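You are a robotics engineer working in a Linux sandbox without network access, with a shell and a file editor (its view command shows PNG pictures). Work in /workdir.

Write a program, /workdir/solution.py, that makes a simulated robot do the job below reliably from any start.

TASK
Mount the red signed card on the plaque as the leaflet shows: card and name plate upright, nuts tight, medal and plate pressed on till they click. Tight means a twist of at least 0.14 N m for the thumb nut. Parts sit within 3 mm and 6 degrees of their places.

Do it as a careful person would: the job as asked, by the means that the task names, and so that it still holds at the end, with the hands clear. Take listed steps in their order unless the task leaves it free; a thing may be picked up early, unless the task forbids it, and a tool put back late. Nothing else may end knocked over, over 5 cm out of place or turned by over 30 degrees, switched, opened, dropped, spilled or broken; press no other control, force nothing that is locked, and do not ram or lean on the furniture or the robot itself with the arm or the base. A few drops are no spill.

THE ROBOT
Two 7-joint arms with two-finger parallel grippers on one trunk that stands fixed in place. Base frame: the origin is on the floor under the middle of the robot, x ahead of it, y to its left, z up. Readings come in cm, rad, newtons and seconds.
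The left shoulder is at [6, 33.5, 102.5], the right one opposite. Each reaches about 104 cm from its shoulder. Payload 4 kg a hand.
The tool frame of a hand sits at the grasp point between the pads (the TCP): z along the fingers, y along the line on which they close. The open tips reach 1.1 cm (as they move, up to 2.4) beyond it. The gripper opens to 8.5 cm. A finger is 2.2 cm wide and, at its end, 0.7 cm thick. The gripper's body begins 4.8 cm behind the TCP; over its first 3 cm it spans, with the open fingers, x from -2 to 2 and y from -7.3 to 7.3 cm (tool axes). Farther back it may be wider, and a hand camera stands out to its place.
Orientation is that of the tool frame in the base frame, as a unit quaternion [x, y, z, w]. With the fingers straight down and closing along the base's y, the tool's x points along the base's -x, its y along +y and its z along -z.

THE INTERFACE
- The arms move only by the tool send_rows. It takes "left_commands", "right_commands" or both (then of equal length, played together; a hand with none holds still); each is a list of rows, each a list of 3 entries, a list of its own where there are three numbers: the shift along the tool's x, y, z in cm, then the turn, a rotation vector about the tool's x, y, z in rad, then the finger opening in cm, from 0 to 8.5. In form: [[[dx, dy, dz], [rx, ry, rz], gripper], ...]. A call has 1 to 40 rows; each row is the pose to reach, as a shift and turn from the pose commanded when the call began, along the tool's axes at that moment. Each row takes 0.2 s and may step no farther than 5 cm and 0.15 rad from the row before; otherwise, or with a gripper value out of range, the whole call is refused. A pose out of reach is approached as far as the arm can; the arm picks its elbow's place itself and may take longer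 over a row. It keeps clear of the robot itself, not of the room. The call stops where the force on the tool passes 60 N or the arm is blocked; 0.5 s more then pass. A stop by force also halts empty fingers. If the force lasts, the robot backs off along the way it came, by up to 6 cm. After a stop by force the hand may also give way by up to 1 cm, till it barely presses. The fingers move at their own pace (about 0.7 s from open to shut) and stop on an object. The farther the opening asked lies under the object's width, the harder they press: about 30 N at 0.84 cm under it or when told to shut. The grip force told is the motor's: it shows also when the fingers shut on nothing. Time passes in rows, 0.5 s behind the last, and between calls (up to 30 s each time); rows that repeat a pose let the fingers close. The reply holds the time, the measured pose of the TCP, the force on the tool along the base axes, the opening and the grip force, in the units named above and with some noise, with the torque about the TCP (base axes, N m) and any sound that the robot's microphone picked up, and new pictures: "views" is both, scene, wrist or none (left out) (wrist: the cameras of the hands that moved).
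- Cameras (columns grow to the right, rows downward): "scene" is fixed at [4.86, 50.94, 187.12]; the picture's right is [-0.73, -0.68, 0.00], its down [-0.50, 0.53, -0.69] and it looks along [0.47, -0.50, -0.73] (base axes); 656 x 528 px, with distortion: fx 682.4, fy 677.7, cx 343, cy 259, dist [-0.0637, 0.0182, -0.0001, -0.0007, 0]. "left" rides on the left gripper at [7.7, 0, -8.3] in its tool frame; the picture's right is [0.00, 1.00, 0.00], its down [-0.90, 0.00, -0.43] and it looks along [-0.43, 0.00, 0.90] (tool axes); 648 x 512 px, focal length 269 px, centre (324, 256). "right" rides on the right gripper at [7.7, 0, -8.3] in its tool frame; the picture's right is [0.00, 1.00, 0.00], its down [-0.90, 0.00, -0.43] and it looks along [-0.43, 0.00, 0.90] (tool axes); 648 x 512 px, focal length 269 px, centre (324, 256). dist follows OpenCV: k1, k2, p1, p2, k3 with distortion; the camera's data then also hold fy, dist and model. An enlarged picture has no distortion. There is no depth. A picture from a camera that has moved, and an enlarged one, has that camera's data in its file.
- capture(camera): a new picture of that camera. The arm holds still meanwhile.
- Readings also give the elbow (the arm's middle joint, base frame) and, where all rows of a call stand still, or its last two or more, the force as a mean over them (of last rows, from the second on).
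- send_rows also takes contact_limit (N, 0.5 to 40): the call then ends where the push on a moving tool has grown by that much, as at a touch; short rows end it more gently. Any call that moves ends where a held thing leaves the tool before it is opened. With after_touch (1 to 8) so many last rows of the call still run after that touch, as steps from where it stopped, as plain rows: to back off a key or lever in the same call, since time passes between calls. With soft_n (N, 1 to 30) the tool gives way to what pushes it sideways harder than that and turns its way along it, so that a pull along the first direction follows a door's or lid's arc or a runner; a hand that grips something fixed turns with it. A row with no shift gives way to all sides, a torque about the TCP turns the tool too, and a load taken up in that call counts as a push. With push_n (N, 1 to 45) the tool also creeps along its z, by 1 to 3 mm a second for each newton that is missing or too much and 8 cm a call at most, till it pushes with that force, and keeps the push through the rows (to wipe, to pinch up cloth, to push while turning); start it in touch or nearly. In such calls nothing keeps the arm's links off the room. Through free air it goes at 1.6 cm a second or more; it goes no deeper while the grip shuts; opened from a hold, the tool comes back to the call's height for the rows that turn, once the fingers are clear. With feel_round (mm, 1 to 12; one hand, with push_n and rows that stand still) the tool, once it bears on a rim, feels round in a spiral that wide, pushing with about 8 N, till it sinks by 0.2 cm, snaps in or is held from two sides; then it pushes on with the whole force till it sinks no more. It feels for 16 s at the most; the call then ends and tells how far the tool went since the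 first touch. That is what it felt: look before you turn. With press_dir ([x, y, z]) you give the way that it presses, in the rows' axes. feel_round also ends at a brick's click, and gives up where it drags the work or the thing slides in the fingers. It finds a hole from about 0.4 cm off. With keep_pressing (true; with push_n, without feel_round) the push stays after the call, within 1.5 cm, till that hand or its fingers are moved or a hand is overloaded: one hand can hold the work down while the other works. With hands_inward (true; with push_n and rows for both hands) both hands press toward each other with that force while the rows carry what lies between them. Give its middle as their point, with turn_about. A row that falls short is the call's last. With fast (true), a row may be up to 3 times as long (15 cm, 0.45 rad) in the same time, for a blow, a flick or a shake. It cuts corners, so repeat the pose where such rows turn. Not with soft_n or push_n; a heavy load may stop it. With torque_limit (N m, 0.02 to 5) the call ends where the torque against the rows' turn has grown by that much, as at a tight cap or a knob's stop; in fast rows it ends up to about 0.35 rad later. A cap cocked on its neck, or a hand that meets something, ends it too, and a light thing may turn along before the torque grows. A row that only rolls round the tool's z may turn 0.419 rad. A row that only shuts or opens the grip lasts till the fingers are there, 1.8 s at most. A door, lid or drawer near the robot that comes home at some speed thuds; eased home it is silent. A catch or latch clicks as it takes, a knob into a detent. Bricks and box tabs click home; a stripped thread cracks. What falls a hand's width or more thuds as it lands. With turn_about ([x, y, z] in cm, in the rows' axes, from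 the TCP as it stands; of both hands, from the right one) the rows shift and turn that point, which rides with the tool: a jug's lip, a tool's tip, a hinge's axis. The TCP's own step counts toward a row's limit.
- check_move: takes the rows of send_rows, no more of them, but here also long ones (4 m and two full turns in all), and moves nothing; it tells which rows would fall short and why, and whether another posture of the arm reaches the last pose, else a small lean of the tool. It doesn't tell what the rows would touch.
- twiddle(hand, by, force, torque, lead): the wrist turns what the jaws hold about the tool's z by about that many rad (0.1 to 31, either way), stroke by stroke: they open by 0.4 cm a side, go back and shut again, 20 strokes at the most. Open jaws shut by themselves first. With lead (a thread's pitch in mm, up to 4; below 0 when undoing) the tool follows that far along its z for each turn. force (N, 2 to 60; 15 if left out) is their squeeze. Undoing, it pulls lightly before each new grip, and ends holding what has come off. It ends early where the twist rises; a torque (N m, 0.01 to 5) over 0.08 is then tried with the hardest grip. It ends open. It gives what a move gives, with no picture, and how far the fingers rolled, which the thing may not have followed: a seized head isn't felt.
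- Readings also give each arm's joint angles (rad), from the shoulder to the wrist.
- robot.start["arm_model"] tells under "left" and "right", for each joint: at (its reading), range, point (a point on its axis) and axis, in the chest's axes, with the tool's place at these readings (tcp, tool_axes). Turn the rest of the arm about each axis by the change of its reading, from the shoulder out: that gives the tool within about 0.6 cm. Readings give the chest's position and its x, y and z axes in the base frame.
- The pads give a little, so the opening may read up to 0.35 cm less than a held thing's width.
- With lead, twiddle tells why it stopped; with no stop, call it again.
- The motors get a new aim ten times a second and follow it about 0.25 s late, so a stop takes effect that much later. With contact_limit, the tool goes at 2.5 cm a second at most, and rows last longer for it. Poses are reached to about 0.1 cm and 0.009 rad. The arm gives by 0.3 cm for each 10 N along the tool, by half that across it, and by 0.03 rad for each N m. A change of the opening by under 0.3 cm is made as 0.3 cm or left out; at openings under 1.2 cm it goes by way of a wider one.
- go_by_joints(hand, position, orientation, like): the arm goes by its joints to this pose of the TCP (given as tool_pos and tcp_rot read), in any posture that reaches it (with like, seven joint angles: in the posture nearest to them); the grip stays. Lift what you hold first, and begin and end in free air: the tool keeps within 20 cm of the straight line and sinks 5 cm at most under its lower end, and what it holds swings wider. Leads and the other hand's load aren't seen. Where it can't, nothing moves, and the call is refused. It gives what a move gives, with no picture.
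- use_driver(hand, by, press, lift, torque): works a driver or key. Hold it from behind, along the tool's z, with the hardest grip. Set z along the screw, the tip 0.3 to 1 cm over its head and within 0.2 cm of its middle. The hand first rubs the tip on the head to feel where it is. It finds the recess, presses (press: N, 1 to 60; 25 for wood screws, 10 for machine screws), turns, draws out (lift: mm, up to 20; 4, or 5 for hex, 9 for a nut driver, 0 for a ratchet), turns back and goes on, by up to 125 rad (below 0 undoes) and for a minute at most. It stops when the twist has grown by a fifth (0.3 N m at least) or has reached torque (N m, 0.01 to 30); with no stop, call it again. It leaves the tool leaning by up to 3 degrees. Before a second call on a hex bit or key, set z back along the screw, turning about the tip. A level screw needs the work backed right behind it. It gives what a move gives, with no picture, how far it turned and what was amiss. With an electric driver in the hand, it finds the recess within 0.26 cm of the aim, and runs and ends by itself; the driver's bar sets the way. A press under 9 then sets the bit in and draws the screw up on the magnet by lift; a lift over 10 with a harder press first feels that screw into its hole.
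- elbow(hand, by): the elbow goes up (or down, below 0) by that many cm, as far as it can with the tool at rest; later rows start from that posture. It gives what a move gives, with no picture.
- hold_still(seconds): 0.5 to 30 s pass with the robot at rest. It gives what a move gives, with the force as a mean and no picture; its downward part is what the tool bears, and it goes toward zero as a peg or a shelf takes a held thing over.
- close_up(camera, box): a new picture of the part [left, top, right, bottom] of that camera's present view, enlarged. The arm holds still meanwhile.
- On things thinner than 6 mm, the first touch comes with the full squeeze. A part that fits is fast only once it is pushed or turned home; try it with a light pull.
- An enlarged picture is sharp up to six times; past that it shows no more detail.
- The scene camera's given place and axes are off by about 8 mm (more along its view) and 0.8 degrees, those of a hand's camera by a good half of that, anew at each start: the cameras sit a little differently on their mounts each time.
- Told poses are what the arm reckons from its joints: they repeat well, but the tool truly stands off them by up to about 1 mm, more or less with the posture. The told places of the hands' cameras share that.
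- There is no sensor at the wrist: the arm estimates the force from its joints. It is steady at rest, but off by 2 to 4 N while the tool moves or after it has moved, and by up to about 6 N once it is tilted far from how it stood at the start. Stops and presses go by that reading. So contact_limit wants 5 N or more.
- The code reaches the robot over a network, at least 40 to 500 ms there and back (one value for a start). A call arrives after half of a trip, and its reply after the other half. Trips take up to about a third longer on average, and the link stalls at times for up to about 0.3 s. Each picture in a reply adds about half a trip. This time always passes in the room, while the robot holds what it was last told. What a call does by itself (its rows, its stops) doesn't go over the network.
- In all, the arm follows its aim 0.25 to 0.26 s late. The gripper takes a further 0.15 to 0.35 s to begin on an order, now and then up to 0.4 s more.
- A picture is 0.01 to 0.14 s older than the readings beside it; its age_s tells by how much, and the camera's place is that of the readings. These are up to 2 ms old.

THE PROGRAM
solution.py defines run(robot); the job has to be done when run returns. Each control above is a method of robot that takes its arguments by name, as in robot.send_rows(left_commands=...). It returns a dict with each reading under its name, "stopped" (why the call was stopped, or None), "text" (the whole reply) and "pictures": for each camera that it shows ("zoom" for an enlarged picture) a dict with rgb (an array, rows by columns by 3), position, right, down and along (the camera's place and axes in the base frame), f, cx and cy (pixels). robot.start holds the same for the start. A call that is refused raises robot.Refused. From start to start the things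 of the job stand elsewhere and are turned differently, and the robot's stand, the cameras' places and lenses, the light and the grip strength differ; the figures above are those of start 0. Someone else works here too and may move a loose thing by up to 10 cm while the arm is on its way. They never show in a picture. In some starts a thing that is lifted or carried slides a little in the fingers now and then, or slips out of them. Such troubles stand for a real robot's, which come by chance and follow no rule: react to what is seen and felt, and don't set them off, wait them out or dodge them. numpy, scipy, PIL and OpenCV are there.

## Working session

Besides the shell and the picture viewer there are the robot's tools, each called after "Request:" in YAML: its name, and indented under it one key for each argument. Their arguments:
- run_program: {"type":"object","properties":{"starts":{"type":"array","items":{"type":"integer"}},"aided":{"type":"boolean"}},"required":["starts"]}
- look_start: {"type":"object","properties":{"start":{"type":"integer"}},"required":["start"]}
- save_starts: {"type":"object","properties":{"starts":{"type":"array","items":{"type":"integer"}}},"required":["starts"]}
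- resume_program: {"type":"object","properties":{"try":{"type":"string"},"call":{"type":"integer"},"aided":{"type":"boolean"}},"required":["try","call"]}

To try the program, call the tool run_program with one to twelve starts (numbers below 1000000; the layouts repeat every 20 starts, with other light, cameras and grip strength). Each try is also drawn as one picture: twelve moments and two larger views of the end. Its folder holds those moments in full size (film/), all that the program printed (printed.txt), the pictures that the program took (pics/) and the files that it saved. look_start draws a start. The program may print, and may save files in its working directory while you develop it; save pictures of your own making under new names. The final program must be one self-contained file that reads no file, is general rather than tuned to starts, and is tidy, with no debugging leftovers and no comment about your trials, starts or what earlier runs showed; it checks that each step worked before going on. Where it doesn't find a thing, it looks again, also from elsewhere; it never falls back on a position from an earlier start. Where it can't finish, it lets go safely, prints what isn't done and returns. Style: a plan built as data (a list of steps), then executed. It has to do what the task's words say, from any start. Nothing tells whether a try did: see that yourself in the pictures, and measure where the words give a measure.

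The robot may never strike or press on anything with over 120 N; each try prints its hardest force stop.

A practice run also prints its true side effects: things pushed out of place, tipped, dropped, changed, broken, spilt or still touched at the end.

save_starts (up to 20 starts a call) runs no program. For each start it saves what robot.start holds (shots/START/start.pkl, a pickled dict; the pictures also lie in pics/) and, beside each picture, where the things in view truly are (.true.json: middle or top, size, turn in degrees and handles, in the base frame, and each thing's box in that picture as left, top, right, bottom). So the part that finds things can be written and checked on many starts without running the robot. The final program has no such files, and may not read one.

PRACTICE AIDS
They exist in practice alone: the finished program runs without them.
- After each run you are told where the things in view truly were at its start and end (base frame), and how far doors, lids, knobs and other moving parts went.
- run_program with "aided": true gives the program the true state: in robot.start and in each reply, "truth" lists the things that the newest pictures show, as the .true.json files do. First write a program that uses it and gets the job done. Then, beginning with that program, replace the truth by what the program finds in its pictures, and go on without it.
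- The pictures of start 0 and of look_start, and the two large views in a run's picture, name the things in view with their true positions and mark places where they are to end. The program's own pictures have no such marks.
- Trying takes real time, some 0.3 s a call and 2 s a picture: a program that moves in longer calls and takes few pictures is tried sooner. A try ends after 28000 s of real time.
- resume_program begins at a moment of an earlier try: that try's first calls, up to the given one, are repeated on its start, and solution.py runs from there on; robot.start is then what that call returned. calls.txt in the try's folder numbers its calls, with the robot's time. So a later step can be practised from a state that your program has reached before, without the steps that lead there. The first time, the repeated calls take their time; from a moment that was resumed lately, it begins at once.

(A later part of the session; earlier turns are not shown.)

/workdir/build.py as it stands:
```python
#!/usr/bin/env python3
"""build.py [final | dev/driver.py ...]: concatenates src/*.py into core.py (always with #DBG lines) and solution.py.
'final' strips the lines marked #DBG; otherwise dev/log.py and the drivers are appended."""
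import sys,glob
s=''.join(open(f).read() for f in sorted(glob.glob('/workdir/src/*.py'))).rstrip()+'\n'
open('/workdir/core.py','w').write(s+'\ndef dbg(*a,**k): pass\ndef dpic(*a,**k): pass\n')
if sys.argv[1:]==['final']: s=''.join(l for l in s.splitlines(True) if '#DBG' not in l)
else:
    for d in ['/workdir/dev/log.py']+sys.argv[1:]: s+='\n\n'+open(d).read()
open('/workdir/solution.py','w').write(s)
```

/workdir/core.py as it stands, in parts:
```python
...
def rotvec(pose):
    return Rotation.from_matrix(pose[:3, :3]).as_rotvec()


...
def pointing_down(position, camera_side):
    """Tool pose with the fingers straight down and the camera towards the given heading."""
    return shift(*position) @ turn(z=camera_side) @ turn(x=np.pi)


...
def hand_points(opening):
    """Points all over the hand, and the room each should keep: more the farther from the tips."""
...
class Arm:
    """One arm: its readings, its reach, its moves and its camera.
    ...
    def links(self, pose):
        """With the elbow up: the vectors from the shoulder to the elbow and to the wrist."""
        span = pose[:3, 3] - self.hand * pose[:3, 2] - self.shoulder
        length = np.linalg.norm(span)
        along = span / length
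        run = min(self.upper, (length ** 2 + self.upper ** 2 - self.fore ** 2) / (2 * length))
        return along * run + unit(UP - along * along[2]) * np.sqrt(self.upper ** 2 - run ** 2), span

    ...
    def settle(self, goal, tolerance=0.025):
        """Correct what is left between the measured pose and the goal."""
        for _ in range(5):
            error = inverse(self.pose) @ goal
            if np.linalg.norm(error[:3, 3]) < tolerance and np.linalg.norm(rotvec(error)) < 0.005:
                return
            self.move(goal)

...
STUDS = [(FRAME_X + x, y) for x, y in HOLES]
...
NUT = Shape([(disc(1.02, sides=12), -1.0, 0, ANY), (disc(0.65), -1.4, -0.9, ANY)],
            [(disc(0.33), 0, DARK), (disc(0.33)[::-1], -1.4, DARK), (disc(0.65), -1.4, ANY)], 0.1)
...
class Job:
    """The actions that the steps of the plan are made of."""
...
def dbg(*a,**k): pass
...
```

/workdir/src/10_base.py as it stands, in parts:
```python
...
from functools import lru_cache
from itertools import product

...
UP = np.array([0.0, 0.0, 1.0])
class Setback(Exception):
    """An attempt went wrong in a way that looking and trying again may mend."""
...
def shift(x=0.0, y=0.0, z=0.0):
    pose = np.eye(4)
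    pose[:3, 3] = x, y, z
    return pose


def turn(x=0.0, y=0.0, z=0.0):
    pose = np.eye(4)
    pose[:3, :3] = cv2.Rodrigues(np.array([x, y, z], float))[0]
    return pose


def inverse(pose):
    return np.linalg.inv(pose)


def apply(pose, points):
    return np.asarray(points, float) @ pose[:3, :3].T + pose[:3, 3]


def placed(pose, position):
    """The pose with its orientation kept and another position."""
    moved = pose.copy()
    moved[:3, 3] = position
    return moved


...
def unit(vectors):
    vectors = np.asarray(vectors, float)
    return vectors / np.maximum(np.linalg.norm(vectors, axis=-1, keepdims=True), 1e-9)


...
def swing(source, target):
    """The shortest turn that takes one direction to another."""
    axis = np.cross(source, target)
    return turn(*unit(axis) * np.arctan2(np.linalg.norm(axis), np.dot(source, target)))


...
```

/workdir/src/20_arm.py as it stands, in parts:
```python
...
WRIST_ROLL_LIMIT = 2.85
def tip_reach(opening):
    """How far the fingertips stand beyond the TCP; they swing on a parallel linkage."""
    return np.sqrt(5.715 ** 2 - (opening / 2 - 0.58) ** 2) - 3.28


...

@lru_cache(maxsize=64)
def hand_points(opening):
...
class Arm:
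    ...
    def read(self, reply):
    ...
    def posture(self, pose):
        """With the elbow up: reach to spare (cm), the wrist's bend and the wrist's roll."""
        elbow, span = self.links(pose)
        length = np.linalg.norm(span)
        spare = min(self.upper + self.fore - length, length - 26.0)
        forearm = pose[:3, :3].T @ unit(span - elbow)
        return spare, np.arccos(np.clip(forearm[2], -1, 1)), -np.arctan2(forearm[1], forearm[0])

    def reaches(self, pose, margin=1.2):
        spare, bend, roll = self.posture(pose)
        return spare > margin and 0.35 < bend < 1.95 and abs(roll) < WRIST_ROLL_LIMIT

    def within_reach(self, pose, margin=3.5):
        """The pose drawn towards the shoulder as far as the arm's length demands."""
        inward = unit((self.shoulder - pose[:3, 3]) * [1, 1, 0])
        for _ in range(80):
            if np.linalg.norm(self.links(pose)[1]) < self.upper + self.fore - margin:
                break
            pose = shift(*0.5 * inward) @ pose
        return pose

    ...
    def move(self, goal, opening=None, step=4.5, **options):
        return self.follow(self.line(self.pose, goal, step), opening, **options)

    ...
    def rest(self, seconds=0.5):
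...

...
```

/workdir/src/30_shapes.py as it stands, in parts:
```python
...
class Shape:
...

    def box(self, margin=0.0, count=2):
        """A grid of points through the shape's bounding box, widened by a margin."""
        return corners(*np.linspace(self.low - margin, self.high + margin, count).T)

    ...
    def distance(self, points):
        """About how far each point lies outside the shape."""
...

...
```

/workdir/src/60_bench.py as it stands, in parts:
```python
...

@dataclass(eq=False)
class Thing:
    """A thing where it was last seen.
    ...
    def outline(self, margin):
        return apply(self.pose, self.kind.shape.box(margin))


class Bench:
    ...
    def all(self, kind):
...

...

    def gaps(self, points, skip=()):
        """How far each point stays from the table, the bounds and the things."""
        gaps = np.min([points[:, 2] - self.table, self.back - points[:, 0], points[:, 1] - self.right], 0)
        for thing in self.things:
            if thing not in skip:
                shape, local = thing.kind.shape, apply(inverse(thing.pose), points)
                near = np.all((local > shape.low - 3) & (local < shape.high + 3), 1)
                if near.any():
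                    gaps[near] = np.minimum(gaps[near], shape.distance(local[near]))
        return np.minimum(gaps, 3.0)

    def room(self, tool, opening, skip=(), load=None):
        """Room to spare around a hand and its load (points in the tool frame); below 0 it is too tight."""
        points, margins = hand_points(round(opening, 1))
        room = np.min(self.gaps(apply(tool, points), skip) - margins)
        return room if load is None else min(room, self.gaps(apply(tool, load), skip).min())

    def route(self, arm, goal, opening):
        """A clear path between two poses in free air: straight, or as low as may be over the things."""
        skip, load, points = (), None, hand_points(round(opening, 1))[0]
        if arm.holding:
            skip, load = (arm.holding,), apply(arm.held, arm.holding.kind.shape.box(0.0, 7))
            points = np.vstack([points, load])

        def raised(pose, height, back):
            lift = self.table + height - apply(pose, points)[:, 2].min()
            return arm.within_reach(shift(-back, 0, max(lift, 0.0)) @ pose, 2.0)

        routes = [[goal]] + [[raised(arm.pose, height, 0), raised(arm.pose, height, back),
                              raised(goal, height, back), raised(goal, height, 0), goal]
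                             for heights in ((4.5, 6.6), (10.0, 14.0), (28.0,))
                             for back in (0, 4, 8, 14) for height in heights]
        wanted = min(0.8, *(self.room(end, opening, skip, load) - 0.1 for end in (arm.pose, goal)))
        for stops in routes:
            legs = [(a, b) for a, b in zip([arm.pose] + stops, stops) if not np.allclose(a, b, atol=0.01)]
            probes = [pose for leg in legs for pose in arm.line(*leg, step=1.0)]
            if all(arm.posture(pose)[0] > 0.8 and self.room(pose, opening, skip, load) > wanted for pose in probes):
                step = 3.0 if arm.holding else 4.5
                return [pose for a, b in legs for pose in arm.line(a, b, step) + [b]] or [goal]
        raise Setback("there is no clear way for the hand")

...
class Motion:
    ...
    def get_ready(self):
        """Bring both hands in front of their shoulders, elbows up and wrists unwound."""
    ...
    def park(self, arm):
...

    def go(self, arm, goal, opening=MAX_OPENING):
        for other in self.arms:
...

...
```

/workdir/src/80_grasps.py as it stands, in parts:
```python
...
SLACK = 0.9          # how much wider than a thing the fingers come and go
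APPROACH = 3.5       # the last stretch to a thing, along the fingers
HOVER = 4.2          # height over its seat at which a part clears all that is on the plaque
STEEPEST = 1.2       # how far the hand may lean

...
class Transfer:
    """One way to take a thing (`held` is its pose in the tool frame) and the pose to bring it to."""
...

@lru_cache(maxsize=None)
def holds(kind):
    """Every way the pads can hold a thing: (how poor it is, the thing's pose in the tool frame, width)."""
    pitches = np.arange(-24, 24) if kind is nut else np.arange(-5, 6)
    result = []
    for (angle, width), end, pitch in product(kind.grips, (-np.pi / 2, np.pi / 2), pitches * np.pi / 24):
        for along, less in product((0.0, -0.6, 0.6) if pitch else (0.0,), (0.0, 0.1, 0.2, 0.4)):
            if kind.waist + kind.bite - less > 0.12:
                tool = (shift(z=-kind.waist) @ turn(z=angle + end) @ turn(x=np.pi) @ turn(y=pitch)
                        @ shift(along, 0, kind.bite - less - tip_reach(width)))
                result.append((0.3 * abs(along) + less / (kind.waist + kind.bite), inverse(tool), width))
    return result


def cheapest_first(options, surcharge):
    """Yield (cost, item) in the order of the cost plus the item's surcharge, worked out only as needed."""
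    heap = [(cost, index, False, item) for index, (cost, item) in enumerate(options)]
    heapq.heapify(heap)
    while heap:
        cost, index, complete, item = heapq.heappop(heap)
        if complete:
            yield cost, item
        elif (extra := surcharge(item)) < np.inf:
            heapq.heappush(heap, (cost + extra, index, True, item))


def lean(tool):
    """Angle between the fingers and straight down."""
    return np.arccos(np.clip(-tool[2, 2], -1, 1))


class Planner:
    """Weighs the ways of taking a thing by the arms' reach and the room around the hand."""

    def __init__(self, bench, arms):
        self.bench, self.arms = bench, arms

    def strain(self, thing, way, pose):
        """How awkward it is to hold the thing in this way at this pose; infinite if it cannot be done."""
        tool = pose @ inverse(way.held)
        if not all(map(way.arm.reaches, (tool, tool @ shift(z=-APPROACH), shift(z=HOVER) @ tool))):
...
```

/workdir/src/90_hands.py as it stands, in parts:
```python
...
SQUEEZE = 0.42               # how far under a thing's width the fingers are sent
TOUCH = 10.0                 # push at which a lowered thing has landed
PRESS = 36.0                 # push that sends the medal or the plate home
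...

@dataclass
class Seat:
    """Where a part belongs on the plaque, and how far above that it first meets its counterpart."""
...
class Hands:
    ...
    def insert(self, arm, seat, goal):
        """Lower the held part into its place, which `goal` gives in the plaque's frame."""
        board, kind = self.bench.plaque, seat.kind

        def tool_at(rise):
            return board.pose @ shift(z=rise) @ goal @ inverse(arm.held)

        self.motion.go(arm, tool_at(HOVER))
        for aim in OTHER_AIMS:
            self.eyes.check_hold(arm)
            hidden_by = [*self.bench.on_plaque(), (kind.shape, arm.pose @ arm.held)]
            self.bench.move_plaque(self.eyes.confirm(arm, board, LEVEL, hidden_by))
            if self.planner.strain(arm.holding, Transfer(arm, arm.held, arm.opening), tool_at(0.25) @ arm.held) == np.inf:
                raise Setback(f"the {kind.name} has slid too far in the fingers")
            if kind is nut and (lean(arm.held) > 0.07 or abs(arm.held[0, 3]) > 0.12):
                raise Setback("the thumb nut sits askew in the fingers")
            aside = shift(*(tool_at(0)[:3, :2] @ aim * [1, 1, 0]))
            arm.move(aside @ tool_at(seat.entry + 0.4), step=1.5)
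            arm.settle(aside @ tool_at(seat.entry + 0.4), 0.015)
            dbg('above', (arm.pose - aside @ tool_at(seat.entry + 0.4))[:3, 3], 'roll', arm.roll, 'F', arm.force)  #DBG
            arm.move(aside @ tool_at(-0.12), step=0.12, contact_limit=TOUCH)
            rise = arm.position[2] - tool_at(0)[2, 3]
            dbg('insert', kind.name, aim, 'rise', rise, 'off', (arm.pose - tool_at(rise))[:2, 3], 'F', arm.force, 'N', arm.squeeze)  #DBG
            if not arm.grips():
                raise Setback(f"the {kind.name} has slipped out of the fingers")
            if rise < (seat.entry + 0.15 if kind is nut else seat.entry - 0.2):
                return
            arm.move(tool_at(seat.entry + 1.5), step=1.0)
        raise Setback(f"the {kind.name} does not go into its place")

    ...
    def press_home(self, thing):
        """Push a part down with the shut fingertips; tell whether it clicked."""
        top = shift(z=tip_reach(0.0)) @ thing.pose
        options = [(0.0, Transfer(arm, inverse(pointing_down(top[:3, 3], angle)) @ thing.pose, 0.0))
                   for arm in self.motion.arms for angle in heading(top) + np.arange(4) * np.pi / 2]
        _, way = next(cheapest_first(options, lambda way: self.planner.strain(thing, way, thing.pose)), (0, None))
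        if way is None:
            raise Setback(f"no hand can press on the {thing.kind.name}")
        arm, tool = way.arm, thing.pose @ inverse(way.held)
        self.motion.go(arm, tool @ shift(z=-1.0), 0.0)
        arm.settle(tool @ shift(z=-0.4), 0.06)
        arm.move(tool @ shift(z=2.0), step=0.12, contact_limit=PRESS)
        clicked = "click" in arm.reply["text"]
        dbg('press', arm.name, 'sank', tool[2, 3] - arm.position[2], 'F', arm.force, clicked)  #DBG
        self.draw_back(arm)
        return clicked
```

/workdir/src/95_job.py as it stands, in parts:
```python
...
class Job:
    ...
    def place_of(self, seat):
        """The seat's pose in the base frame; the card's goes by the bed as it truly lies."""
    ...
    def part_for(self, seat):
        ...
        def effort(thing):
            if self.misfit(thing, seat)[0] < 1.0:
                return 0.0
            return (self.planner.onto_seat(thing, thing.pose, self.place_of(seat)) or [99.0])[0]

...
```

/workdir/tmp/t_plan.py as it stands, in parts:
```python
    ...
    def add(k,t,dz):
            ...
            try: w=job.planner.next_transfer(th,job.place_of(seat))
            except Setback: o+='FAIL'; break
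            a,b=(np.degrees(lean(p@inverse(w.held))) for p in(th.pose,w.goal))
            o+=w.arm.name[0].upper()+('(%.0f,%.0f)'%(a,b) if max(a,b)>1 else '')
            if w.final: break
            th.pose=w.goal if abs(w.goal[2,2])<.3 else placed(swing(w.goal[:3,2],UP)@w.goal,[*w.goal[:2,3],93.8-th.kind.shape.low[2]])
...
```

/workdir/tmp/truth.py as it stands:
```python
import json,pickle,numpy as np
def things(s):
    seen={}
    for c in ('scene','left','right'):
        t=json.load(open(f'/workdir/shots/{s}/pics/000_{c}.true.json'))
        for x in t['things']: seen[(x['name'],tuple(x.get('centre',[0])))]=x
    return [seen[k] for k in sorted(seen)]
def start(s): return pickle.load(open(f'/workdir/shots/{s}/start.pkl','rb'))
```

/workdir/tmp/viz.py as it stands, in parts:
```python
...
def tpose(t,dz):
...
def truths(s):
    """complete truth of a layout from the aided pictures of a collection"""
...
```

```bash
kill -- -$(cat /tmp/bash_jobs.1000/d54c719c5faa/pid); cd /workdir/tmp; timeout 400 python -m cProfile -s cumtime t_plan.py 11 2>&1 | cut -c1-130 | head -32
```

```text
11 bed:L card:R cover:L nut:L nut:L nut:L nut:L medal:R plate:R 122s
         55455114 function calls (55320797 primitive calls) in 123.010 seconds

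   Ordered by: cumulative time

   ncalls  tottime  percall  cumtime  percall filename:lineno(function)
    536/1    0.010    0.000  123.056  123.056 {built-in method builtins.exec}
        1    0.001    0.001  123.055  123.055 t_plan.py:1(<module>)
       18    0.433    0.024  121.950    6.775 core.py:1215(onto_seat)
       96    0.000    0.000  111.540    1.162 {built-in method builtins.next}
       36    0.090    0.002  111.538    3.098 core.py:1171(cheapest_first)
    12668    0.084    0.000  111.310    0.009 core.py:1223(surcharge)
    24168    1.120    0.000  111.226    0.005 core.py:1194(strain)
    80755    0.662    0.000  100.855    0.001 core.py:844(room)
    80755   22.725    0.000   98.041    0.001 core.py:833(gaps)
183638/66170    0.090    0.000   82.653    0.001 {built-in method builtins.min}
        9    0.000    0.000   82.623    9.180 core.py:1483(part_for)
        9    0.002    0.000   82.623    9.180 core.py:1485(effort)
        9    0.002    0.000   39.334    4.370 core.py:1269(next_transfer)
  3818715   26.152    0.000   26.152    0.000 {method 'reduce' of 'numpy.ufunc' objects}
   239884    8.371    0.000   21.192    0.000 core.py:423(distance)
  1084858    1.242    0.000   19.732    0.000 core.py:41(inverse)
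  1084858    8.163    0.000   18.286    0.000 _linalg.py:557(inv)
  1049821    1.193    0.000   16.549    0.000 fromnumeric.py:2589(all)
  1049823    1.800    0.000   15.356    0.000 fromnumeric.py:89(_wrapreduction_any_all)
  1130572   15.036    0.000   15.343    0.000 core.py:45(apply)
  1153499    0.754    0.000   10.010    0.000 {method 'max' of 'numpy.ndarray' objects}
  1153499    0.464    0.000    9.256    0.000 _methods.py:41(_amax)
  1022892    2.334    0.000    8.137    0.000 core.py:1183(lean)
    78255    1.195    0.000    7.012    0.000 core.py:242(posture)
  1101156    1.373    0.000    6.641    0.000 fromnumeric.py:2241(clip)
  1101175    0.714    0.000    5.268    0.000 fromnumeric.py:51(_wrapfunc)
```

```bash
cd /workdir && python - <<'E'
p='/workdir/src/10_base.py'; s=open(p).read()
s=s.replace('''    return np.linalg.inv(pose)
''','''    undone = np.eye(4)
    undone[:3, :3], undone[:3, 3] = pose[:3, :3].T, -pose[:3, 3] @ pose[:3, :3]
    return undone
''')
open(p,'w').write(s)
p='/workdir/src/60_bench.py'; s=open(p).read()
a=s.index('    def gaps('); b=s.index('    def room(')
s=s[:a]+'''    def gaps(self, points, skip=()):
        """How far each point stays from the table, the bounds and the things."""
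        gaps = np.min([points[:, 2] - self.table, self.back - points[:, 0], points[:, 1] - self.right], 0)
        for thing in self.things:
            if thing not in skip:
                shape, box = thing.kind.shape, thing.outline(2.5)
                near = np.flatnonzero(points[:, 2] < box[:, 2].max())
                local = apply(inverse(thing.pose), points[near])
                inside = np.all((local > shape.low - 2.5) & (local < shape.high + 2.5), 1)
                if inside.any():
                    gaps[near[inside]] = np.minimum(gaps[near[inside]], shape.distance(local[inside]))
        return np.minimum(gaps, 2.5)

'''+s[b:]
s=s.replace('''        return apply(self.pose, self.kind.shape.box(margin))''','''        return apply(self.pose, self.kind.shape.box(margin))''')
open(p,'w').write(s)
p='/workdir/src/30_shapes.py'; s=open(p).read()
s=s.replace("    def box(self","    @lru_cache(maxsize=None)\n    def box(self")
open(p,'w').write(s)

p='/workdir/src/80_grasps.py'; s=open(p).read()
a=s.index('@lru_cache')
s=s[:a]+'''@lru_cache(maxsize=None)
def holds(kind):
    """Every way the pads can hold a thing: how poor each is, the thing's pose in the tool frame, its width."""
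    pitches = np.arange(-24, 24) if kind is nut else np.arange(-5, 6)
    result = []
    for (angle, width), end, pitch in product(kind.grips, (-np.pi / 2, np.pi / 2), pitches * np.pi / 24):
        for along, less in product((0.0, -0.6, 0.6) if pitch else (0.0,), (0.0, 0.1, 0.2, 0.4)):
            if kind.waist + kind.bite - less > 0.12:
                tool = (shift(z=-kind.waist) @ turn(z=angle + end) @ turn(x=np.pi) @ turn(y=pitch)
                        @ shift(along, 0, kind.bite - less - tip_reach(width)))
                result.append((0.3 * abs(along) + less / (kind.waist + kind.bite), inverse(tool), width))
    return tuple(map(np.array, zip(*result)))


def cheapest_first(options, *surcharges):
    """Yield (cost, item) in the order of the cost plus the item's surcharges, worked out only as needed."""
    heap = [(cost, index, 0, item) for index, (cost, item) in enumerate(options)]
    heapq.heapify(heap)
    while heap:
        cost, index, paid, item = heapq.heappop(heap)
        if paid == len(surcharges):
            yield cost, item
        elif (extra := surcharges[paid](item)) < np.inf:
            heapq.heappush(heap, (cost + extra, index, paid + 1, item))


def lean(tool):
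    """Angle between the fingers and straight down."""
    return np.arccos(np.clip(-tool[..., 2, 2], -1, 1))


def stretch(way, pose):
    """How awkward it is for the arm to hold a thing at this pose; infinite if out of reach."""
    tool = pose @ inverse(way.held)
    postures = [way.arm.posture(stop) for stop in (tool, tool @ shift(z=-APPROACH), shift(z=HOVER) @ tool)]
    spare, bends, rolls = min(posture[0] for posture in postures), *np.abs(postures).T[1:]
    if spare < 1.2 or bends.min() < 0.35 or bends.max() > 1.95 or rolls.max() > WRIST_ROLL_LIMIT:
        return np.inf
    return (0.1 * max(0.0, 5.0 - spare) + 0.4 * max(0.0, rolls.max() - 2.0) + 0.01 * rolls.max()
            + 0.003 * np.linalg.norm(tool[:3, 3] - way.arm.shoulder))


class Planner:
    """Weighs the ways of taking a thing by the arms' reach and the room around the hand."""

    def __init__(self, bench, arms):
        self.bench, self.arms = bench, arms

    def tightness(self, thing, way, pose):
        """How cramped the hand is when it holds the thing at this pose; infinite if it does not fit in."""
        tool, rooms = pose @ inverse(way.held), []
        for back, slack in ((0, 0), (0, SLACK), (0.3, SLACK), (1.6, SLACK), (APPROACH, SLACK)):
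            rooms.append(self.bench.room(tool @ shift(z=-back), way.width + slack, (thing,)))
            if rooms[-1] < -0.02:
                return np.inf
        return 3.0 * max(0.0, 0.25 - min(rooms[2:]))

    def ways(self, kind, pose, squarely=False):
        """(cost, Transfer) for each hold that does not lean the hand too far with the thing at this pose."""
        costs, helds, widths = holds(kind)
        tools = pose[:3, :3] @ helds[:, :3, :3].transpose(0, 2, 1)
        fit_for_use = (lean(tools) < STEEPEST) & (abs(tools[:, 2, 1]) < 0.62)
        if squarely:
            fit_for_use &= lean(helds) < 0.01
        return [(cost, Transfer(arm, held, width)) for arm in self.arms for cost, held, width
                in zip(*(values[fit_for_use] for values in (costs + 0.7 * lean(tools), helds, widths)))]

    def onto_seat(self, thing, pose, seat):
        """The best way to take a thing from a pose straight to its seat, as (cost, Transfer), or None."""
        kind = thing.kind
        goals = [seat @ turn(z=index * 2 * np.pi / kind.alike) for index in range(kind.alike)]
        options = [(cost + 1.5 * lean(way.held), (way, goal))
                   for cost, way in self.ways(kind, pose, kind is nut) for goal in goals]
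        at_start = lru_cache(maxsize=None)(lambda way: self.tightness(thing, way, pose))
        for cost, (way, goal) in cheapest_first(options, lambda move: stretch(move[0], pose) + stretch(*move),
                                                lambda move: at_start(move[0]),
                                                lambda move: self.tightness(thing, *move)):
            return cost, replace(way, goal=goal, final=True)
        return None

    def lay_downs(self, thing, ways, sideways=False):
        """(Transfer, the pose in which the thing comes to rest) for laying it on a free part of a rest."""
        shape, options = thing.kind.shape, []
        spots = [apply(rest.pose, [x, y, 0]) for rest in self.bench.all(frame_rest) + self.bench.all(card_rest)
                 for x, y in product((-6.5, -3, 0, 3, 6.5), (-6, -3.2))]
        places = [(0.01 * np.linalg.norm(spot - thing.middle), shift(*spot) @ turn(z=angle))
                  for spot, angle in product(spots, np.arange(12) * np.pi / 6)]
        tips = (np.pi / 2, -np.pi / 2) if sideways else (0.0, 0.25, -0.25) if thing.kind is nut else (0.0,)
        for (cost, way), tip in product(ways, tips):
            lying = turn(*unit(way.held[1, :3] * [1, 1, 0]) * tip)
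            slant = lean(lying[:3, :3] @ way.held[:3, :3].T)
            if slant < STEEPEST:
                lying = shift(z=-apply(lying, shape.hull)[:, 2].min()) @ lying
                cost += slant + (0.0 if sideways else abs(tip))
                options += [(cost + far, (way, place @ lying)) for far, place in places]

        def crowded(move):
            gaps = self.bench.gaps(apply(shift(z=0.6) @ move[1], shape.box(0.0, 5)), (thing,))
            return 0.0 if gaps.min() > 0.3 else np.inf

        for _, (way, goal) in cheapest_first(options, lambda move: stretch(*move), crowded,
                                             lambda move: self.tightness(thing, *move)):
            face_up = placed(swing(goal[:3, 2], UP) @ goal, [*goal[:2, 3], spots[0][2] - shape.low[2]])
            yield replace(way, goal=goal), goal if sideways else face_up

    def picks(self, thing, pose):
        """For each arm and each direction of the fingers and the camera, the best way to take a thing."""
        groups = {}
        for cost, way in self.ways(thing.kind, pose):
            key = (way.arm, *np.round(way.held[:3, :3].ravel(), 2), round(way.held[0, 3], 1))
            groups.setdefault(key, []).append((cost, way))
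        return [best for group in groups.values() for best in islice(cheapest_first(
            group, lambda way: stretch(way, pose), lambda way: self.tightness(thing, way, pose)), 1)]

    def by_way_of_a_rest(self, thing, pose, seat, sideways):
        """A first move that lays the thing where it can be taken better: face up, or a nut on its side."""
        tried = []
        for way, resting in self.lay_downs(thing, self.picks(thing, pose), sideways):
            if any(np.allclose(resting, other, atol=0.3) for other in tried):
                continue
            if self.by_way_of_a_rest(thing, resting, seat, False) if sideways else self.onto_seat(thing, resting, seat):
                return way
            tried.append(resting)
            if len(tried) > (8 if sideways else 60):
                break
        return None

    def next_transfer(self, thing, seat):
        if direct := self.onto_seat(thing, thing.pose, seat):
            return direct[1]
        for sideways in (False, True) if thing.kind is nut else (False,):
            if way := self.by_way_of_a_rest(thing, thing.pose, seat, sideways):
                return way
        raise Setback(f"there is no way to take the {thing.kind.name} as it lies")


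'''
s=s.replace("@dataclass\nclass Transfer","@dataclass(eq=False)\nclass Transfer")
open(p,'w').write(s)
p='/workdir/src/10_base.py'; s=open(p).read()
s=s.replace("from itertools import product","from itertools import islice, product")
open(p,'w').write(s)
p='/workdir/src/20_arm.py'; s=open(p).read()
a=s.index('    def reaches('); b=s.index('    def within_reach(')
s=s[:a]+s[b:]
open(p,'w').write(s)
p='/workdir/src/90_hands.py'; s=open(p).read()
s=s.replace("if self.planner.strain(arm.holding, Transfer(arm, arm.held, arm.opening), tool_at(0.25) @ arm.held) == np.inf:","if self.bench.room(tool_at(0.25), arm.opening, (arm.holding,)) < 0:")
s=s.replace("""next(cheapest_first(options, lambda way: self.planner.strain(thing, way, thing.pose)), (0, None))""","""next(cheapest_first(options, lambda way: stretch(way, thing.pose),
                                     lambda way: self.planner.tightness(thing, way, thing.pose)), (0, None))""")
open(p,'w').write(s)
E
./build.py && cd tmp && (timeout 500 python t_plan.py 0 1 2 3 4 5 6 7 8 9 > o0.txt 2>&1 & timeout 500 python t_plan.py 10 11 12 13 14 15 16 17 18 19 > o1.txt 2>&1; wait; cat o0.txt o1.txt)
```

```text
0 bed:L card:R cover:L nut:L nut:R nut:R(15,0) nut:L medal:R(9,0) plate:R 6s
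1 bed:R card:R cover:L nut:L nut:R nut:R(16,0) nut:L(3,38)>L medal:R plate:R 8s
2 bed:L card:R cover:L nut:L nut:R nut:L(38,38)>R nut:L(38,38)>L medal:R(26,0) plate:R 9s
3 bed:R card:R cover:R(23,23) nut:R nut:FAIL nut:L>L(15,61)>R nut:L>R medal:R plate:R 62s
4 bed:L card:R cover:L nut:L nut:L nut:L nut:L(8,8)>L medal:R plate:R 10s
5 bed:L card:R cover:L nut:L nut:L nut:L nut:L(18,0) medal:R plate:R 4s
6 bed:L card:R cover:L nut:L nut:L nut:L nut:L medal:R plate:R 4s
7 bed:L card:R cover:L nut:L nut:L nut:L nut:L medal:R(3,0) plate:R(23,0) 4s
8 bed:L card:R cover:L nut:L nut:L nut:L nut:R(60,16)>L medal:R plate:R 7s
9 bed:R card:R cover:L nut:R nut:R nut:L nut:R(8,8)>R medal:R plate:R 9s
10 bed:L card:R cover:L nut:L nut:L nut:L nut:R(38,38)>L medal:R plate:R(8,8) 10s
11 bed:L card:R cover:L nut:L nut:L nut:L nut:L medal:R plate:R 5s
12 bed:L card:R cover:L nut:L nut:L nut:L nut:L(18,0) medal:R plate:R 6s
13 bed:L card:R cover:L nut:L nut:L nut:L(16,0) nut:L medal:R plate:R 5s
14 bed:L card:R cover:L nut:L nut:L nut:L nut:L(8,8)>L medal:R plate:R(27,8) 14s
```

```bash
cd /workdir && python - <<'E'
p='/workdir/src/80_grasps.py'; s=open(p).read()
a=s.index('    def lay_downs('); b=s.index('    def next_transfer(')
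s=s[:a]+'''    def lay_downs(self, thing, ways, sideways=False):
        """Ways to lay a thing on a free part of a rest, each with another pose for it to come to rest in."""
        shape, options, used = thing.kind.shape, [], set()
        spots = [apply(rest.pose, [x, y, 0]) for rest in self.bench.all(frame_rest) + self.bench.all(card_rest)
                 for x, y in product((-6.5, -3, 0, 3, 6.5), (-6, -3.2))]
        places = [(0.01 * np.linalg.norm(spot - thing.middle), shift(*spot) @ turn(z=angle))
                  for spot, angle in product(spots, np.arange(12) * np.pi / 6)]
        tips = (np.pi / 2, -np.pi / 2) if sideways else (0.0, 0.25, -0.25) if thing.kind is nut else (0.0,)
        for (cost, way), tip in product(ways, tips):
            line = way.held[1, :3]
            lying = turn(x=tip) @ turn(z=-np.arctan2(line[1], line[0]))
            lying = shift(z=-apply(lying, shape.hull)[:, 2].min()) @ lying
            tool, (points, margins) = lying @ inverse(way.held), hand_points(round(way.width, 1))
            if lean(tool) < STEEPEST and np.min(apply(tool, points)[:, 2] - margins) > -0.02:
                cost += lean(tool) + (0.0 if sideways else abs(tip))
                options += [(cost + far, (way, place @ lying)) for far, place in places]

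        def resting(goal):
            if sideways:
                return goal
            face_up = np.eye(4) if thing.kind is nut else goal
            return placed(face_up, [*goal[:2, 3], spots[0][2] - shape.low[2]])

        def key(goal):
            return (*np.round(resting(goal)[:2, 3] / 2), *np.round(resting(goal)[:2, 2 if sideways else 0], 1))

        def crowded(move):
            if key(move[1]) in used:
                return np.inf
            gaps = self.bench.gaps(apply(shift(z=0.6) @ move[1], shape.box(0.0, 5)), (thing,))
            return 0.0 if gaps.min() > 0.3 else np.inf

        for _, (way, goal) in cheapest_first(options, lambda move: stretch(*move), crowded,
                                             lambda move: self.tightness(thing, *move)):
            if key(goal) not in used:
                used.add(key(goal))
                yield replace(way, goal=goal), resting(goal)

    def picks(self, thing, pose):
        """For each arm and each slant of the thing between the fingers, the best way to take it."""
        groups = {}
        for cost, way in self.ways(thing.kind, pose):
            slant = (way.arm, way.width, *np.round(way.held[:3, 2], 2), round(way.held[0, 3], 1))
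            groups.setdefault(slant, []).append((cost, way))
        return [best for group in groups.values() for best in islice(cheapest_first(
            group, lambda way: stretch(way, pose), lambda way: self.tightness(thing, way, pose)), 1)]

    def by_way_of_a_rest(self, thing, pose, seat, sideways):
        """A first move that lays the thing where it can be taken better: face up, or a nut on its side."""
        for way, resting in islice(self.lay_downs(thing, self.picks(thing, pose), sideways), 12 if sideways else 60):
            if self.by_way_of_a_rest(thing, resting, seat, False) if sideways else self.onto_seat(thing, resting, seat):
                return way
        return None

'''+s[b:]
open(p,'w').write(s)
p='/workdir/src/95_job.py'; s=open(p).read()
s=s.replace("self.place_of(seat)) or [99.0])[0]","self.place_of(seat)) or [99.0 - thing.pose[2, 2]])[0]")
open(p,'w').write(s)
E
./build.py && cd tmp && (timeout 280 python t_plan.py 3 2 8 > o0.txt 2>&1 & timeout 280 python t_plan.py 16 17 18 19 15 > o1.txt 2>&1; wait; cat o0.txt o1.txt)
```

```text
3 bed:R card:R cover:R(23,23) nut:R nut:L>R nut:L>L(15,61)>R nut:FAIL medal:R plate:R 21s
2 bed:L card:R cover:L nut:L nut:R nut:L(38,38)>R nut:L(38,38)>L medal:R(26,0) plate:R 6s
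8 bed:L card:R cover:L nut:L nut:L nut:L nut:R(60,16)>L medal:R plate:R 5s
16 bed:L card:R cover:L nut:L nut:L nut:L nut:R(60,16)>L medal:R plate:R(7,0) 5s
17 bed:L card:R cover:L nut:L nut:L nut:L nut:L(8,8)>L medal:R(4,0) plate:R(28,0) 6s
18 bed:R card:R cover:L nut:R nut:L nut:L nut:R medal:R(26,0) plate:R(27,8) 5s
19 bed:L card:R cover:L nut:L nut:L nut:L nut:L medal:R(20,8) plate:R 6s
15 rests 1
15 bed:L card:R cover:L nut:L nut:FAIL nut:FAIL nut:L(17,0) medal:R(11,0) plate:R 113s
```

```bash
cd /workdir/tmp && python - <<'E'
s=open('t_plan.py').read()
s=s.replace("except Setback: o+='FAIL'; break","""except Setback:
                o+='FAIL'; P=job.planner; pk=P.picks(th,th.pose); print('fail',th.middle,len(pk),[(w.arm.name[0],round(np.degrees(lean(w.held)))) for c,w in pk][:30])
                for w,r in islice(P.lay_downs(th,pk,th.pose[2,2]<-.5),12): print('  ',w.arm.name,r[:3,3],r[:3,2],len(P.picks(th,r)),sorted({(v.arm.name[0],round(np.degrees(lean(v.held)))) for c,v in P.picks(th,r)})[:3])
                break""")
open('t_plan.py','w').write(s)
E
(timeout 280 python t_plan.py 3 > o0.txt 2>&1 & timeout 280 python t_plan.py 15 > o1.txt 2>&1; wait; cat o0.txt o1.txt)
```

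```text
fail [46.  -1.  93.7] 44 [('l', 180), ('l', 180), ('l', 180), ('l', 172), ('l', 172), ('l', 172), ('l', 165), ('l', 165), ('l', 158), ('l', 150), ('l', 142), ('l', 135), ('l', 128), ('l', 135), ('l', 142), ('l', 150), ('l', 158), ('l', 165), ('l', 165), ('l', 172), ('l', 172), ('l', 172), ('r', 180), ('r', 180), ('r', 180), ('r', 172), ('r', 172), ('r', 172), ('r', 165), ('r', 165)]
3 bed:R card:R cover:R(23,23) nut:R nut:L>R nut:L>L(15,61)>R nut:FAIL medal:R plate:R 27s
15 rests 1
fail [56.   8.5 93.7] 53 [('l', 45), ('l', 38), ('l', 30), ('l', 30), ('l', 23), ('l', 23), ('l', 23), ('l', 15), ('l', 15), ('l', 15), ('l', 8), ('l', 8), ('l', 8), ('l', 0), ('l', 8), ('l', 8), ('l', 8), ('l', 15), ('l', 15), ('l', 15), ('l', 23), ('l', 23), ('l', 23), ('l', 30), ('l', 30), ('l', 38), ('l', 45), ('l', 52), ('l', 30), ('r', 30)]
   left [53.1 13.5 95.2] [0. 0. 1.] 74 [('l', 0), ('l', 8), ('l', 15)]
   left [55.9 13.5 95.2] [0. 0. 1.] 72 [('l', 0), ('l', 8), ('l', 15)]
   left [53.1 17.  95.2] [0. 0. 1.] 74 [('l', 0), ('l', 8), ('l', 15)]
   left [55.9 17.  95.2] [0. 0. 1.] 65 [('l', 0), ('l', 8), ('l', 15)]
   left [53.1 20.  95.2] [0. 0. 1.] 67 [('l', 0), ('l', 8), ('l', 15)]
   left [55.9 20.  95.2] [0. 0. 1.] 66 [('l', 0), ('l', 8), ('l', 15)]
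   left [53.1 23.  95.2] [0. 0. 1.] 67 [('l', 0), ('l', 8), ('l', 15)]
   left [55.9 23.  95.2] [0. 0. 1.] 61 [('l', 0), ('l', 8), ('l', 15)]
   left [53.1 26.5 95.2] [0. 0. 1.] 60 [('l', 0), ('l', 8), ('l', 15)]
   left [55.9 26.5 95.2] [0. 0. 1.] 58 [('l', 0), ('l', 8), ('l', 15)]
   right [ 55.3 -19.6  95.2] [0. 0. 1.] 40 [('l', 23), ('l', 30), ('l', 38)]
   right [ 55.3 -23.1  95.2] [0. 0. 1.] 59 [('l', 15), ('l', 23), ('l', 30)]
fail [51.2 31.6 93.7] 47 [('l', 45), ('l', 45), ('l', 38), ('l', 38), ('l', 30), ('l', 30), ('l', 23), ('l', 23), ('l', 23), ('l', 15), ('l', 15), ('l', 15), ('l', 8), ('l', 8), ('l', 8), ('l', 0), ('l', 8), ('l', 8), ('l', 8), ('l', 15), ('l', 15), ('l', 15), ('l', 23), ('l', 23), ('l', 23), ('l', 30), ('l', 30), ('l', 38), ('l', 38), ('l', 45)]
   left [53.1 26.5 95.2] [0. 0. 1.] 60 [('l', 0), ('l', 8), ('l', 15)]
   left [55.9 26.5 95.2] [0. 0. 1.] 58 [('l', 0), ('l', 8), ('l', 15)]
   left [53.1 23.  95.2] [0. 0. 1.] 67 [('l', 0), ('l', 8), ('l', 15)]
   left [55.9 23.  95.2] [0. 0. 1.] 61 [('l', 0), ('l', 8), ('l', 15)]
   left [53.1 20.  95.2] [0. 0. 1.] 67 [('l', 0), ('l', 8), ('l', 15)]
   left [55.9 20.  95.2] [0. 0. 1.] 66 [('l', 0), ('l', 8), ('l', 15)]
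   left [53.1 17.  95.2] [0. 0. 1.] 74 [('l', 0), ('l', 8), ('l', 15)]
   left [55.9 17.  95.2] [0. 0. 1.] 65 [('l', 0), ('l', 8), ('l', 15)]
   left [53.1 13.5 95.2] [0. 0. 1.] 74 [('l', 0), ('l', 8), ('l', 15)]
   left [55.9 13.5 95.2] [0. 0. 1.] 72 [('l', 0), ('l', 8), ('l', 15)]
   left [ 55.3 -23.1  95.2] [0. 0. 1.] 59 [('l', 15), ('l', 23), ('l', 30)]
   left [ 52.5 -26.1  95.2] [0. 0. 1.] 56 [('l', 23), ('l', 30), ('l', 38)]
15 bed:L card:R cover:L nut:L nut:FAIL nut:FAIL nut:L(17,0) medal:R(11,0) plate:R 226s
```

```bash
cd /workdir/tmp && python - <<'E'
from viz import *
from truth import start
from types import SimpleNamespace as NS
for s in range(20):
    st=start(s); A=[Arm(NS(start=st),h) for h in('left','right')]
    if s==0: print(A[0].upper,A[0].fore,A[0].hand,A[0].shoulder,st['arm_model']['left']['range'])
    P=[t for t in truths(40+s) if t['name']=='walnut plaque'][0]; X=tpose(P,-.1)
    sp=[[round(a.posture(pointing_down(apply(X,[*q,3.2+.7+1.4]),0))[0],1) for a in A] for q in STUDS]
    if min(map(max,sp))<6: print(s,np.array(sp).tolist(),A[1].shoulder)
E
```

```text
42.07853970062098 31.44608962169001 30.950003231018137 [  5.993  33.538 102.48 ] [[-3.05433, 3.05433], [-2.19911, 2.19911], [-3.05433, 3.05433], [0.03491, 2.53073], [-3.05433, 3.05433], [-2.04204, 2.04204], [-3.05433, 3.05433]]
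0 [[9.5, 11.7], [1.1, 3.0], [6.8, 13.9], [-1.3, 4.9]] [  6.267 -33.463 102.48 ]
3 [[-3.8, 3.2], [-11.3, 5.4], [-0.7, 7.2], [-8.4, 9.5]] [  5.607 -33.372 102.49 ]
10 [[2.9, 2.0], [10.7, 11.1], [5.3, 0.1], [13.4, 9.0]] [  5.54 -33.28 102.47]
15 [[9.7, 7.9], [0.8, -0.6], [7.4, 10.3], [-1.3, 1.5]] [  5.977 -33.562 102.47 ]
```

```bash
cd /workdir/tmp && python - <<'E'
from viz import *
c,H,W=holds(nut); pose=shift(0,0,0)@turn(x=np.pi)
tools=pose@np.array([inverse(h) for h in H]); pts,mg=hand_points(2.1)
seen=set()
for h,t,cc in zip(H,tools,c):
    if abs(t[0,1])>.99 and t[0,1]>0 and .5<lean(t)<1.2:
        gap=(apply(t,pts)[:,2]-mg).min()
        line=h[1,:3]; o=[]
        for tip in(np.pi/2,-np.pi/2):
            ly=turn(x=tip)@turn(z=-np.arctan2(line[1],line[0])); ly=shift(z=-apply(ly,NUT.hull)[:,2].min())@ly; tl=ly@inverse(h)
            if lean(tl)<1.2: o.append((round(np.degrees(lean(tl))),'camup' if tl[2,0]>0 else 'camdown',round((apply(tl,pts)[:,2]-mg).min(),2)))
        if gap>-.02 or cc==0: print(round(np.degrees(lean(t))),'camup' if t[2,0]>0 else 'camdown','cost %.2f gap %.2f'%(cc,gap),o)
E
```

```text
30 camup cost 0.00 gap -0.54 [(60, 'camdown', np.float64(-3.45))]
30 camup cost 0.58 gap 0.10 [(60, 'camdown', np.float64(-3.77))]
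38 camup cost 0.00 gap -0.63 [(52, 'camdown', np.float64(-1.61))]
38 camup cost 0.58 gap 0.06 [(52, 'camdown', np.float64(-1.84))]
45 camup cost 0.00 gap -0.69 [(45, 'camdown', np.float64(-0.17))]
45 camup cost 0.58 gap 0.02 [(45, 'camdown', np.float64(-0.31))]
52 camup cost 0.00 gap -0.74 [(38, 'camdown', np.float64(-0.11))]
52 camup cost 0.58 gap -0.02 [(38, 'camdown', np.float64(-0.15))]
60 camup cost 0.00 gap -0.76 [(30, 'camdown', np.float64(-0.02))]
68 camup cost 0.00 gap -1.77 [(22, 'camdown', np.float64(0.08))]
68 camdown cost 0.00 gap -5.75 [(22, 'camup', np.float64(0.08))]
60 camdown cost 0.00 gap -3.97 [(30, 'camup', np.float64(-0.02))]
53 camdown cost 0.00 gap -2.13 [(38, 'camup', np.float64(-0.11))]
45 camdown cost 0.00 gap -0.69 [(45, 'camup', np.float64(-0.17))]
45 camdown cost 0.58 gap 0.02 [(45, 'camup', np.float64(-0.31))]
38 camdown cost 0.00 gap -0.63 [(52, 'camup', np.float64(-0.22))]
38 camdown cost 0.58 gap 0.06 [(52, 'camup', np.float64(-0.45))]
30 camdown cost 0.00 gap -0.54 [(60, 'camup', np.float64(-0.24))]
30 camdown cost 0.58 gap 0.10 [(60, 'camup', np.float64(-0.56))]
```

```bash
cd /workdir && python - <<'E'
p='/workdir/src/80_grasps.py'; s=open(p).read()
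s=s.replace("APPROACH = 3.5 ","APPROACH = 2.4 ")
s=s.replace("HOVER = 4.2          # height over its seat at which a part clears all that is on the plaque\n","")
s=s.replace("(tool, tool @ shift(z=-APPROACH), shift(z=HOVER) @ tool)","(tool, tool @ shift(z=-APPROACH))")
s=s.replace("if spare < 1.2 or","if spare < 0.1 or").replace("0.1 * max(0.0, 5.0 - spare) +","0.1 * max(0.0, 6.0 - spare) + 0.8 * max(0.0, 2.0 - spare) +")
s=s.replace("(0.3, SLACK), (1.6, SLACK), (APPROACH, SLACK))","(0.3, SLACK), (1.2, SLACK), (APPROACH, SLACK))")
s=s.replace('''            if lean(tool) < STEEPEST and np.min(apply(tool, points)[:, 2] - margins) > -0.02:
                cost += lean(tool) + (0.0 if sideways else abs(tip))
                options += [(cost + far, (way, place @ lying)) for far, place in places]
''','''            fall = max(0.0, np.max(margins - apply(tool, points)[:, 2]))
            if lean(tool) < STEEPEST and fall < 0.45:
                cost += lean(tool) + 2.0 * fall + (0.0 if sideways else abs(tip))
                options += [(cost + far, (way, place @ shift(z=fall) @ lying)) for far, place in places]
''')
s=s.replace('''            if sideways:
                return goal
            face_up = np.eye(4) if thing.kind is nut else goal
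            return placed(face_up, [*goal[:2, 3], spots[0][2] - shape.low[2]])
''','''            pose = placed(np.eye(4), goal[:3, 3]) if thing.kind is nut and not sideways else goal
            return shift(z=spots[0][2] - apply(pose, shape.hull)[:, 2].min()) @ pose
''')
open(p,'w').write(s)
p='/workdir/src/90_hands.py'; s=open(p).read()
s=s.replace("        self.motion.go(arm, tool_at(HOVER))\n","        self.motion.go(arm, arm.within_reach(tool_at(CLEAR - goal[2, 3] - kind.shape.low[2]), 1.5))\n")
s=s.replace("TOUCH = 10.0 ","CLEAR = 4.0                  # height over the plaque at which a part clears all that is on it\nTOUCH = 10.0 ")
open(p,'w').write(s)
p='/workdir/src/60_bench.py'; s=open(p).read()
s=s.replace('''            if all(arm.posture(pose)[0] > 0.8 and self''','''            if all(arm.posture(pose)[0] > spare and self''').replace('''        for stops in routes:''','''        spare = min(1.0, *(arm.posture(end)[0] - 0.2 for end in (arm.pose, goal)))
        for stops in routes:''')
open(p,'w').write(s)
E
cat > dev/reach.py <<'E'
_run2=_run
def _reach(robot):
    job=Job(robot); job.get_ready()
    for a in job.motion.arms:
        for sp in(4,2,1.5,1,.6,.3,.1):
            g=pointing_down(a.shoulder+[45,-a.side*45,0],-a.side*.7); g[2,3]=112
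            while a.posture(g)[0]>sp: g=shift(.02,-a.side*.02,0)@g
            while a.posture(g)[0]<sp: g=shift(-.02,a.side*.02,0)@g
            a.move(g); e1=(a.pose-g)[:3,3]; a.settle(g); a.rest()
            dbg(a.name,sp,e1,(a.pose-g)[:3,3],np.degrees(rotvec(inverse(a.pose)@g)),a.joints,'F',a.force,'elbow',a.elbow,a.shoulder+a.links(a.pose)[0])
            if sp in(2,1,.6):
                ok=a.move(shift(z=-1.5)@g,step=.12,contact_limit=8); dbg('down',ok,(a.pose-g)[:3,3],a.force)
                a.move(a.pose@turn(z=2)); dbg('roll',(a.pose-g)[:3,3],a.force,a.joints)
        job.motion.park(a)
def _run(robot):
    (_reach if os.getcwd().endswith('start75') else _run2)(robot)
E
./build.py dev/reach.py && cd tmp && (timeout 200 python t_plan.py 3 > o0.txt 2>&1 & timeout 200 python t_plan.py 15 10 8 2 > o1.txt 2>&1; wait; cut -c1-200 o0.txt o1.txt | head -20)
```

```text
3 bed:R card:R cover:R(23,23) nut:R nut:L>R nut:L>L(15,61)>R nut:L(53,38)>R(45,31)>R medal:R plate:R 24s
15 rests 1
fail [56.   8.5 93.7] 53 [('l', 45), ('l', 38), ('l', 30), ('l', 30), ('l', 23), ('l', 23), ('l', 23), ('l', 15), ('l', 15), ('l', 15), ('l', 8), ('l', 8), ('l', 8), ('l', 0), ('l', 8), ('l', 8), ('l'
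   left [53.1 13.5 95.2] [0. 0. 1.] 75 [('l', 0), ('l', 8), ('l', 15)]
   left [55.9 13.5 95.2] [0. 0. 1.] 73 [('l', 0), ('l', 8), ('l', 15)]
   left [53.1 17.  95.2] [0. 0. 1.] 74 [('l', 0), ('l', 8), ('l', 15)]
   left [55.9 17.  95.2] [0. 0. 1.] 71 [('l', 0), ('l', 8), ('l', 15)]
   left [53.1 20.  95.2] [0. 0. 1.] 73 [('l', 0), ('l', 8), ('l', 15)]
   left [55.9 20.  95.2] [0. 0. 1.] 68 [('l', 0), ('l', 8), ('l', 15)]
   left [53.1 23.  95.2] [0. 0. 1.] 67 [('l', 0), ('l', 8), ('l', 15)]
   left [55.9 23.  95.2] [0. 0. 1.] 67 [('l', 0), ('l', 8), ('l', 15)]
   left [53.1 26.5 95.2] [0. 0. 1.] 66 [('l', 0), ('l', 8), ('l', 15)]
   left [55.9 26.5 95.2] [0. 0. 1.] 59 [('l', 0), ('l', 8), ('l', 15)]
   right [ 55.3 -19.6  95.2] [0. 0. 1.] 47 [('l', 15), ('l', 23), ('l', 30)]
   right [ 55.3 -23.1  95.2] [0. 0. 1.] 64 [('l', 15), ('l', 23), ('l', 30)]
15 bed:L card:R cover:L nut:L nut:R(17,0) nut:FAIL nut:L medal:R(11,0) plate:R 173s
10 bed:L card:R cover:L nut:L nut:L nut:L nut:R(38,38)>L medal:R plate:R(8,8) 5s
8 bed:L card:R cover:L nut:L nut:L nut:L nut:R(60,16)>L medal:R plate:R 5s
2 bed:L card:R cover:L nut:L nut:R nut:L(38,38)>R nut:L(38,38)>L medal:R(26,0) plate:R 6s
```

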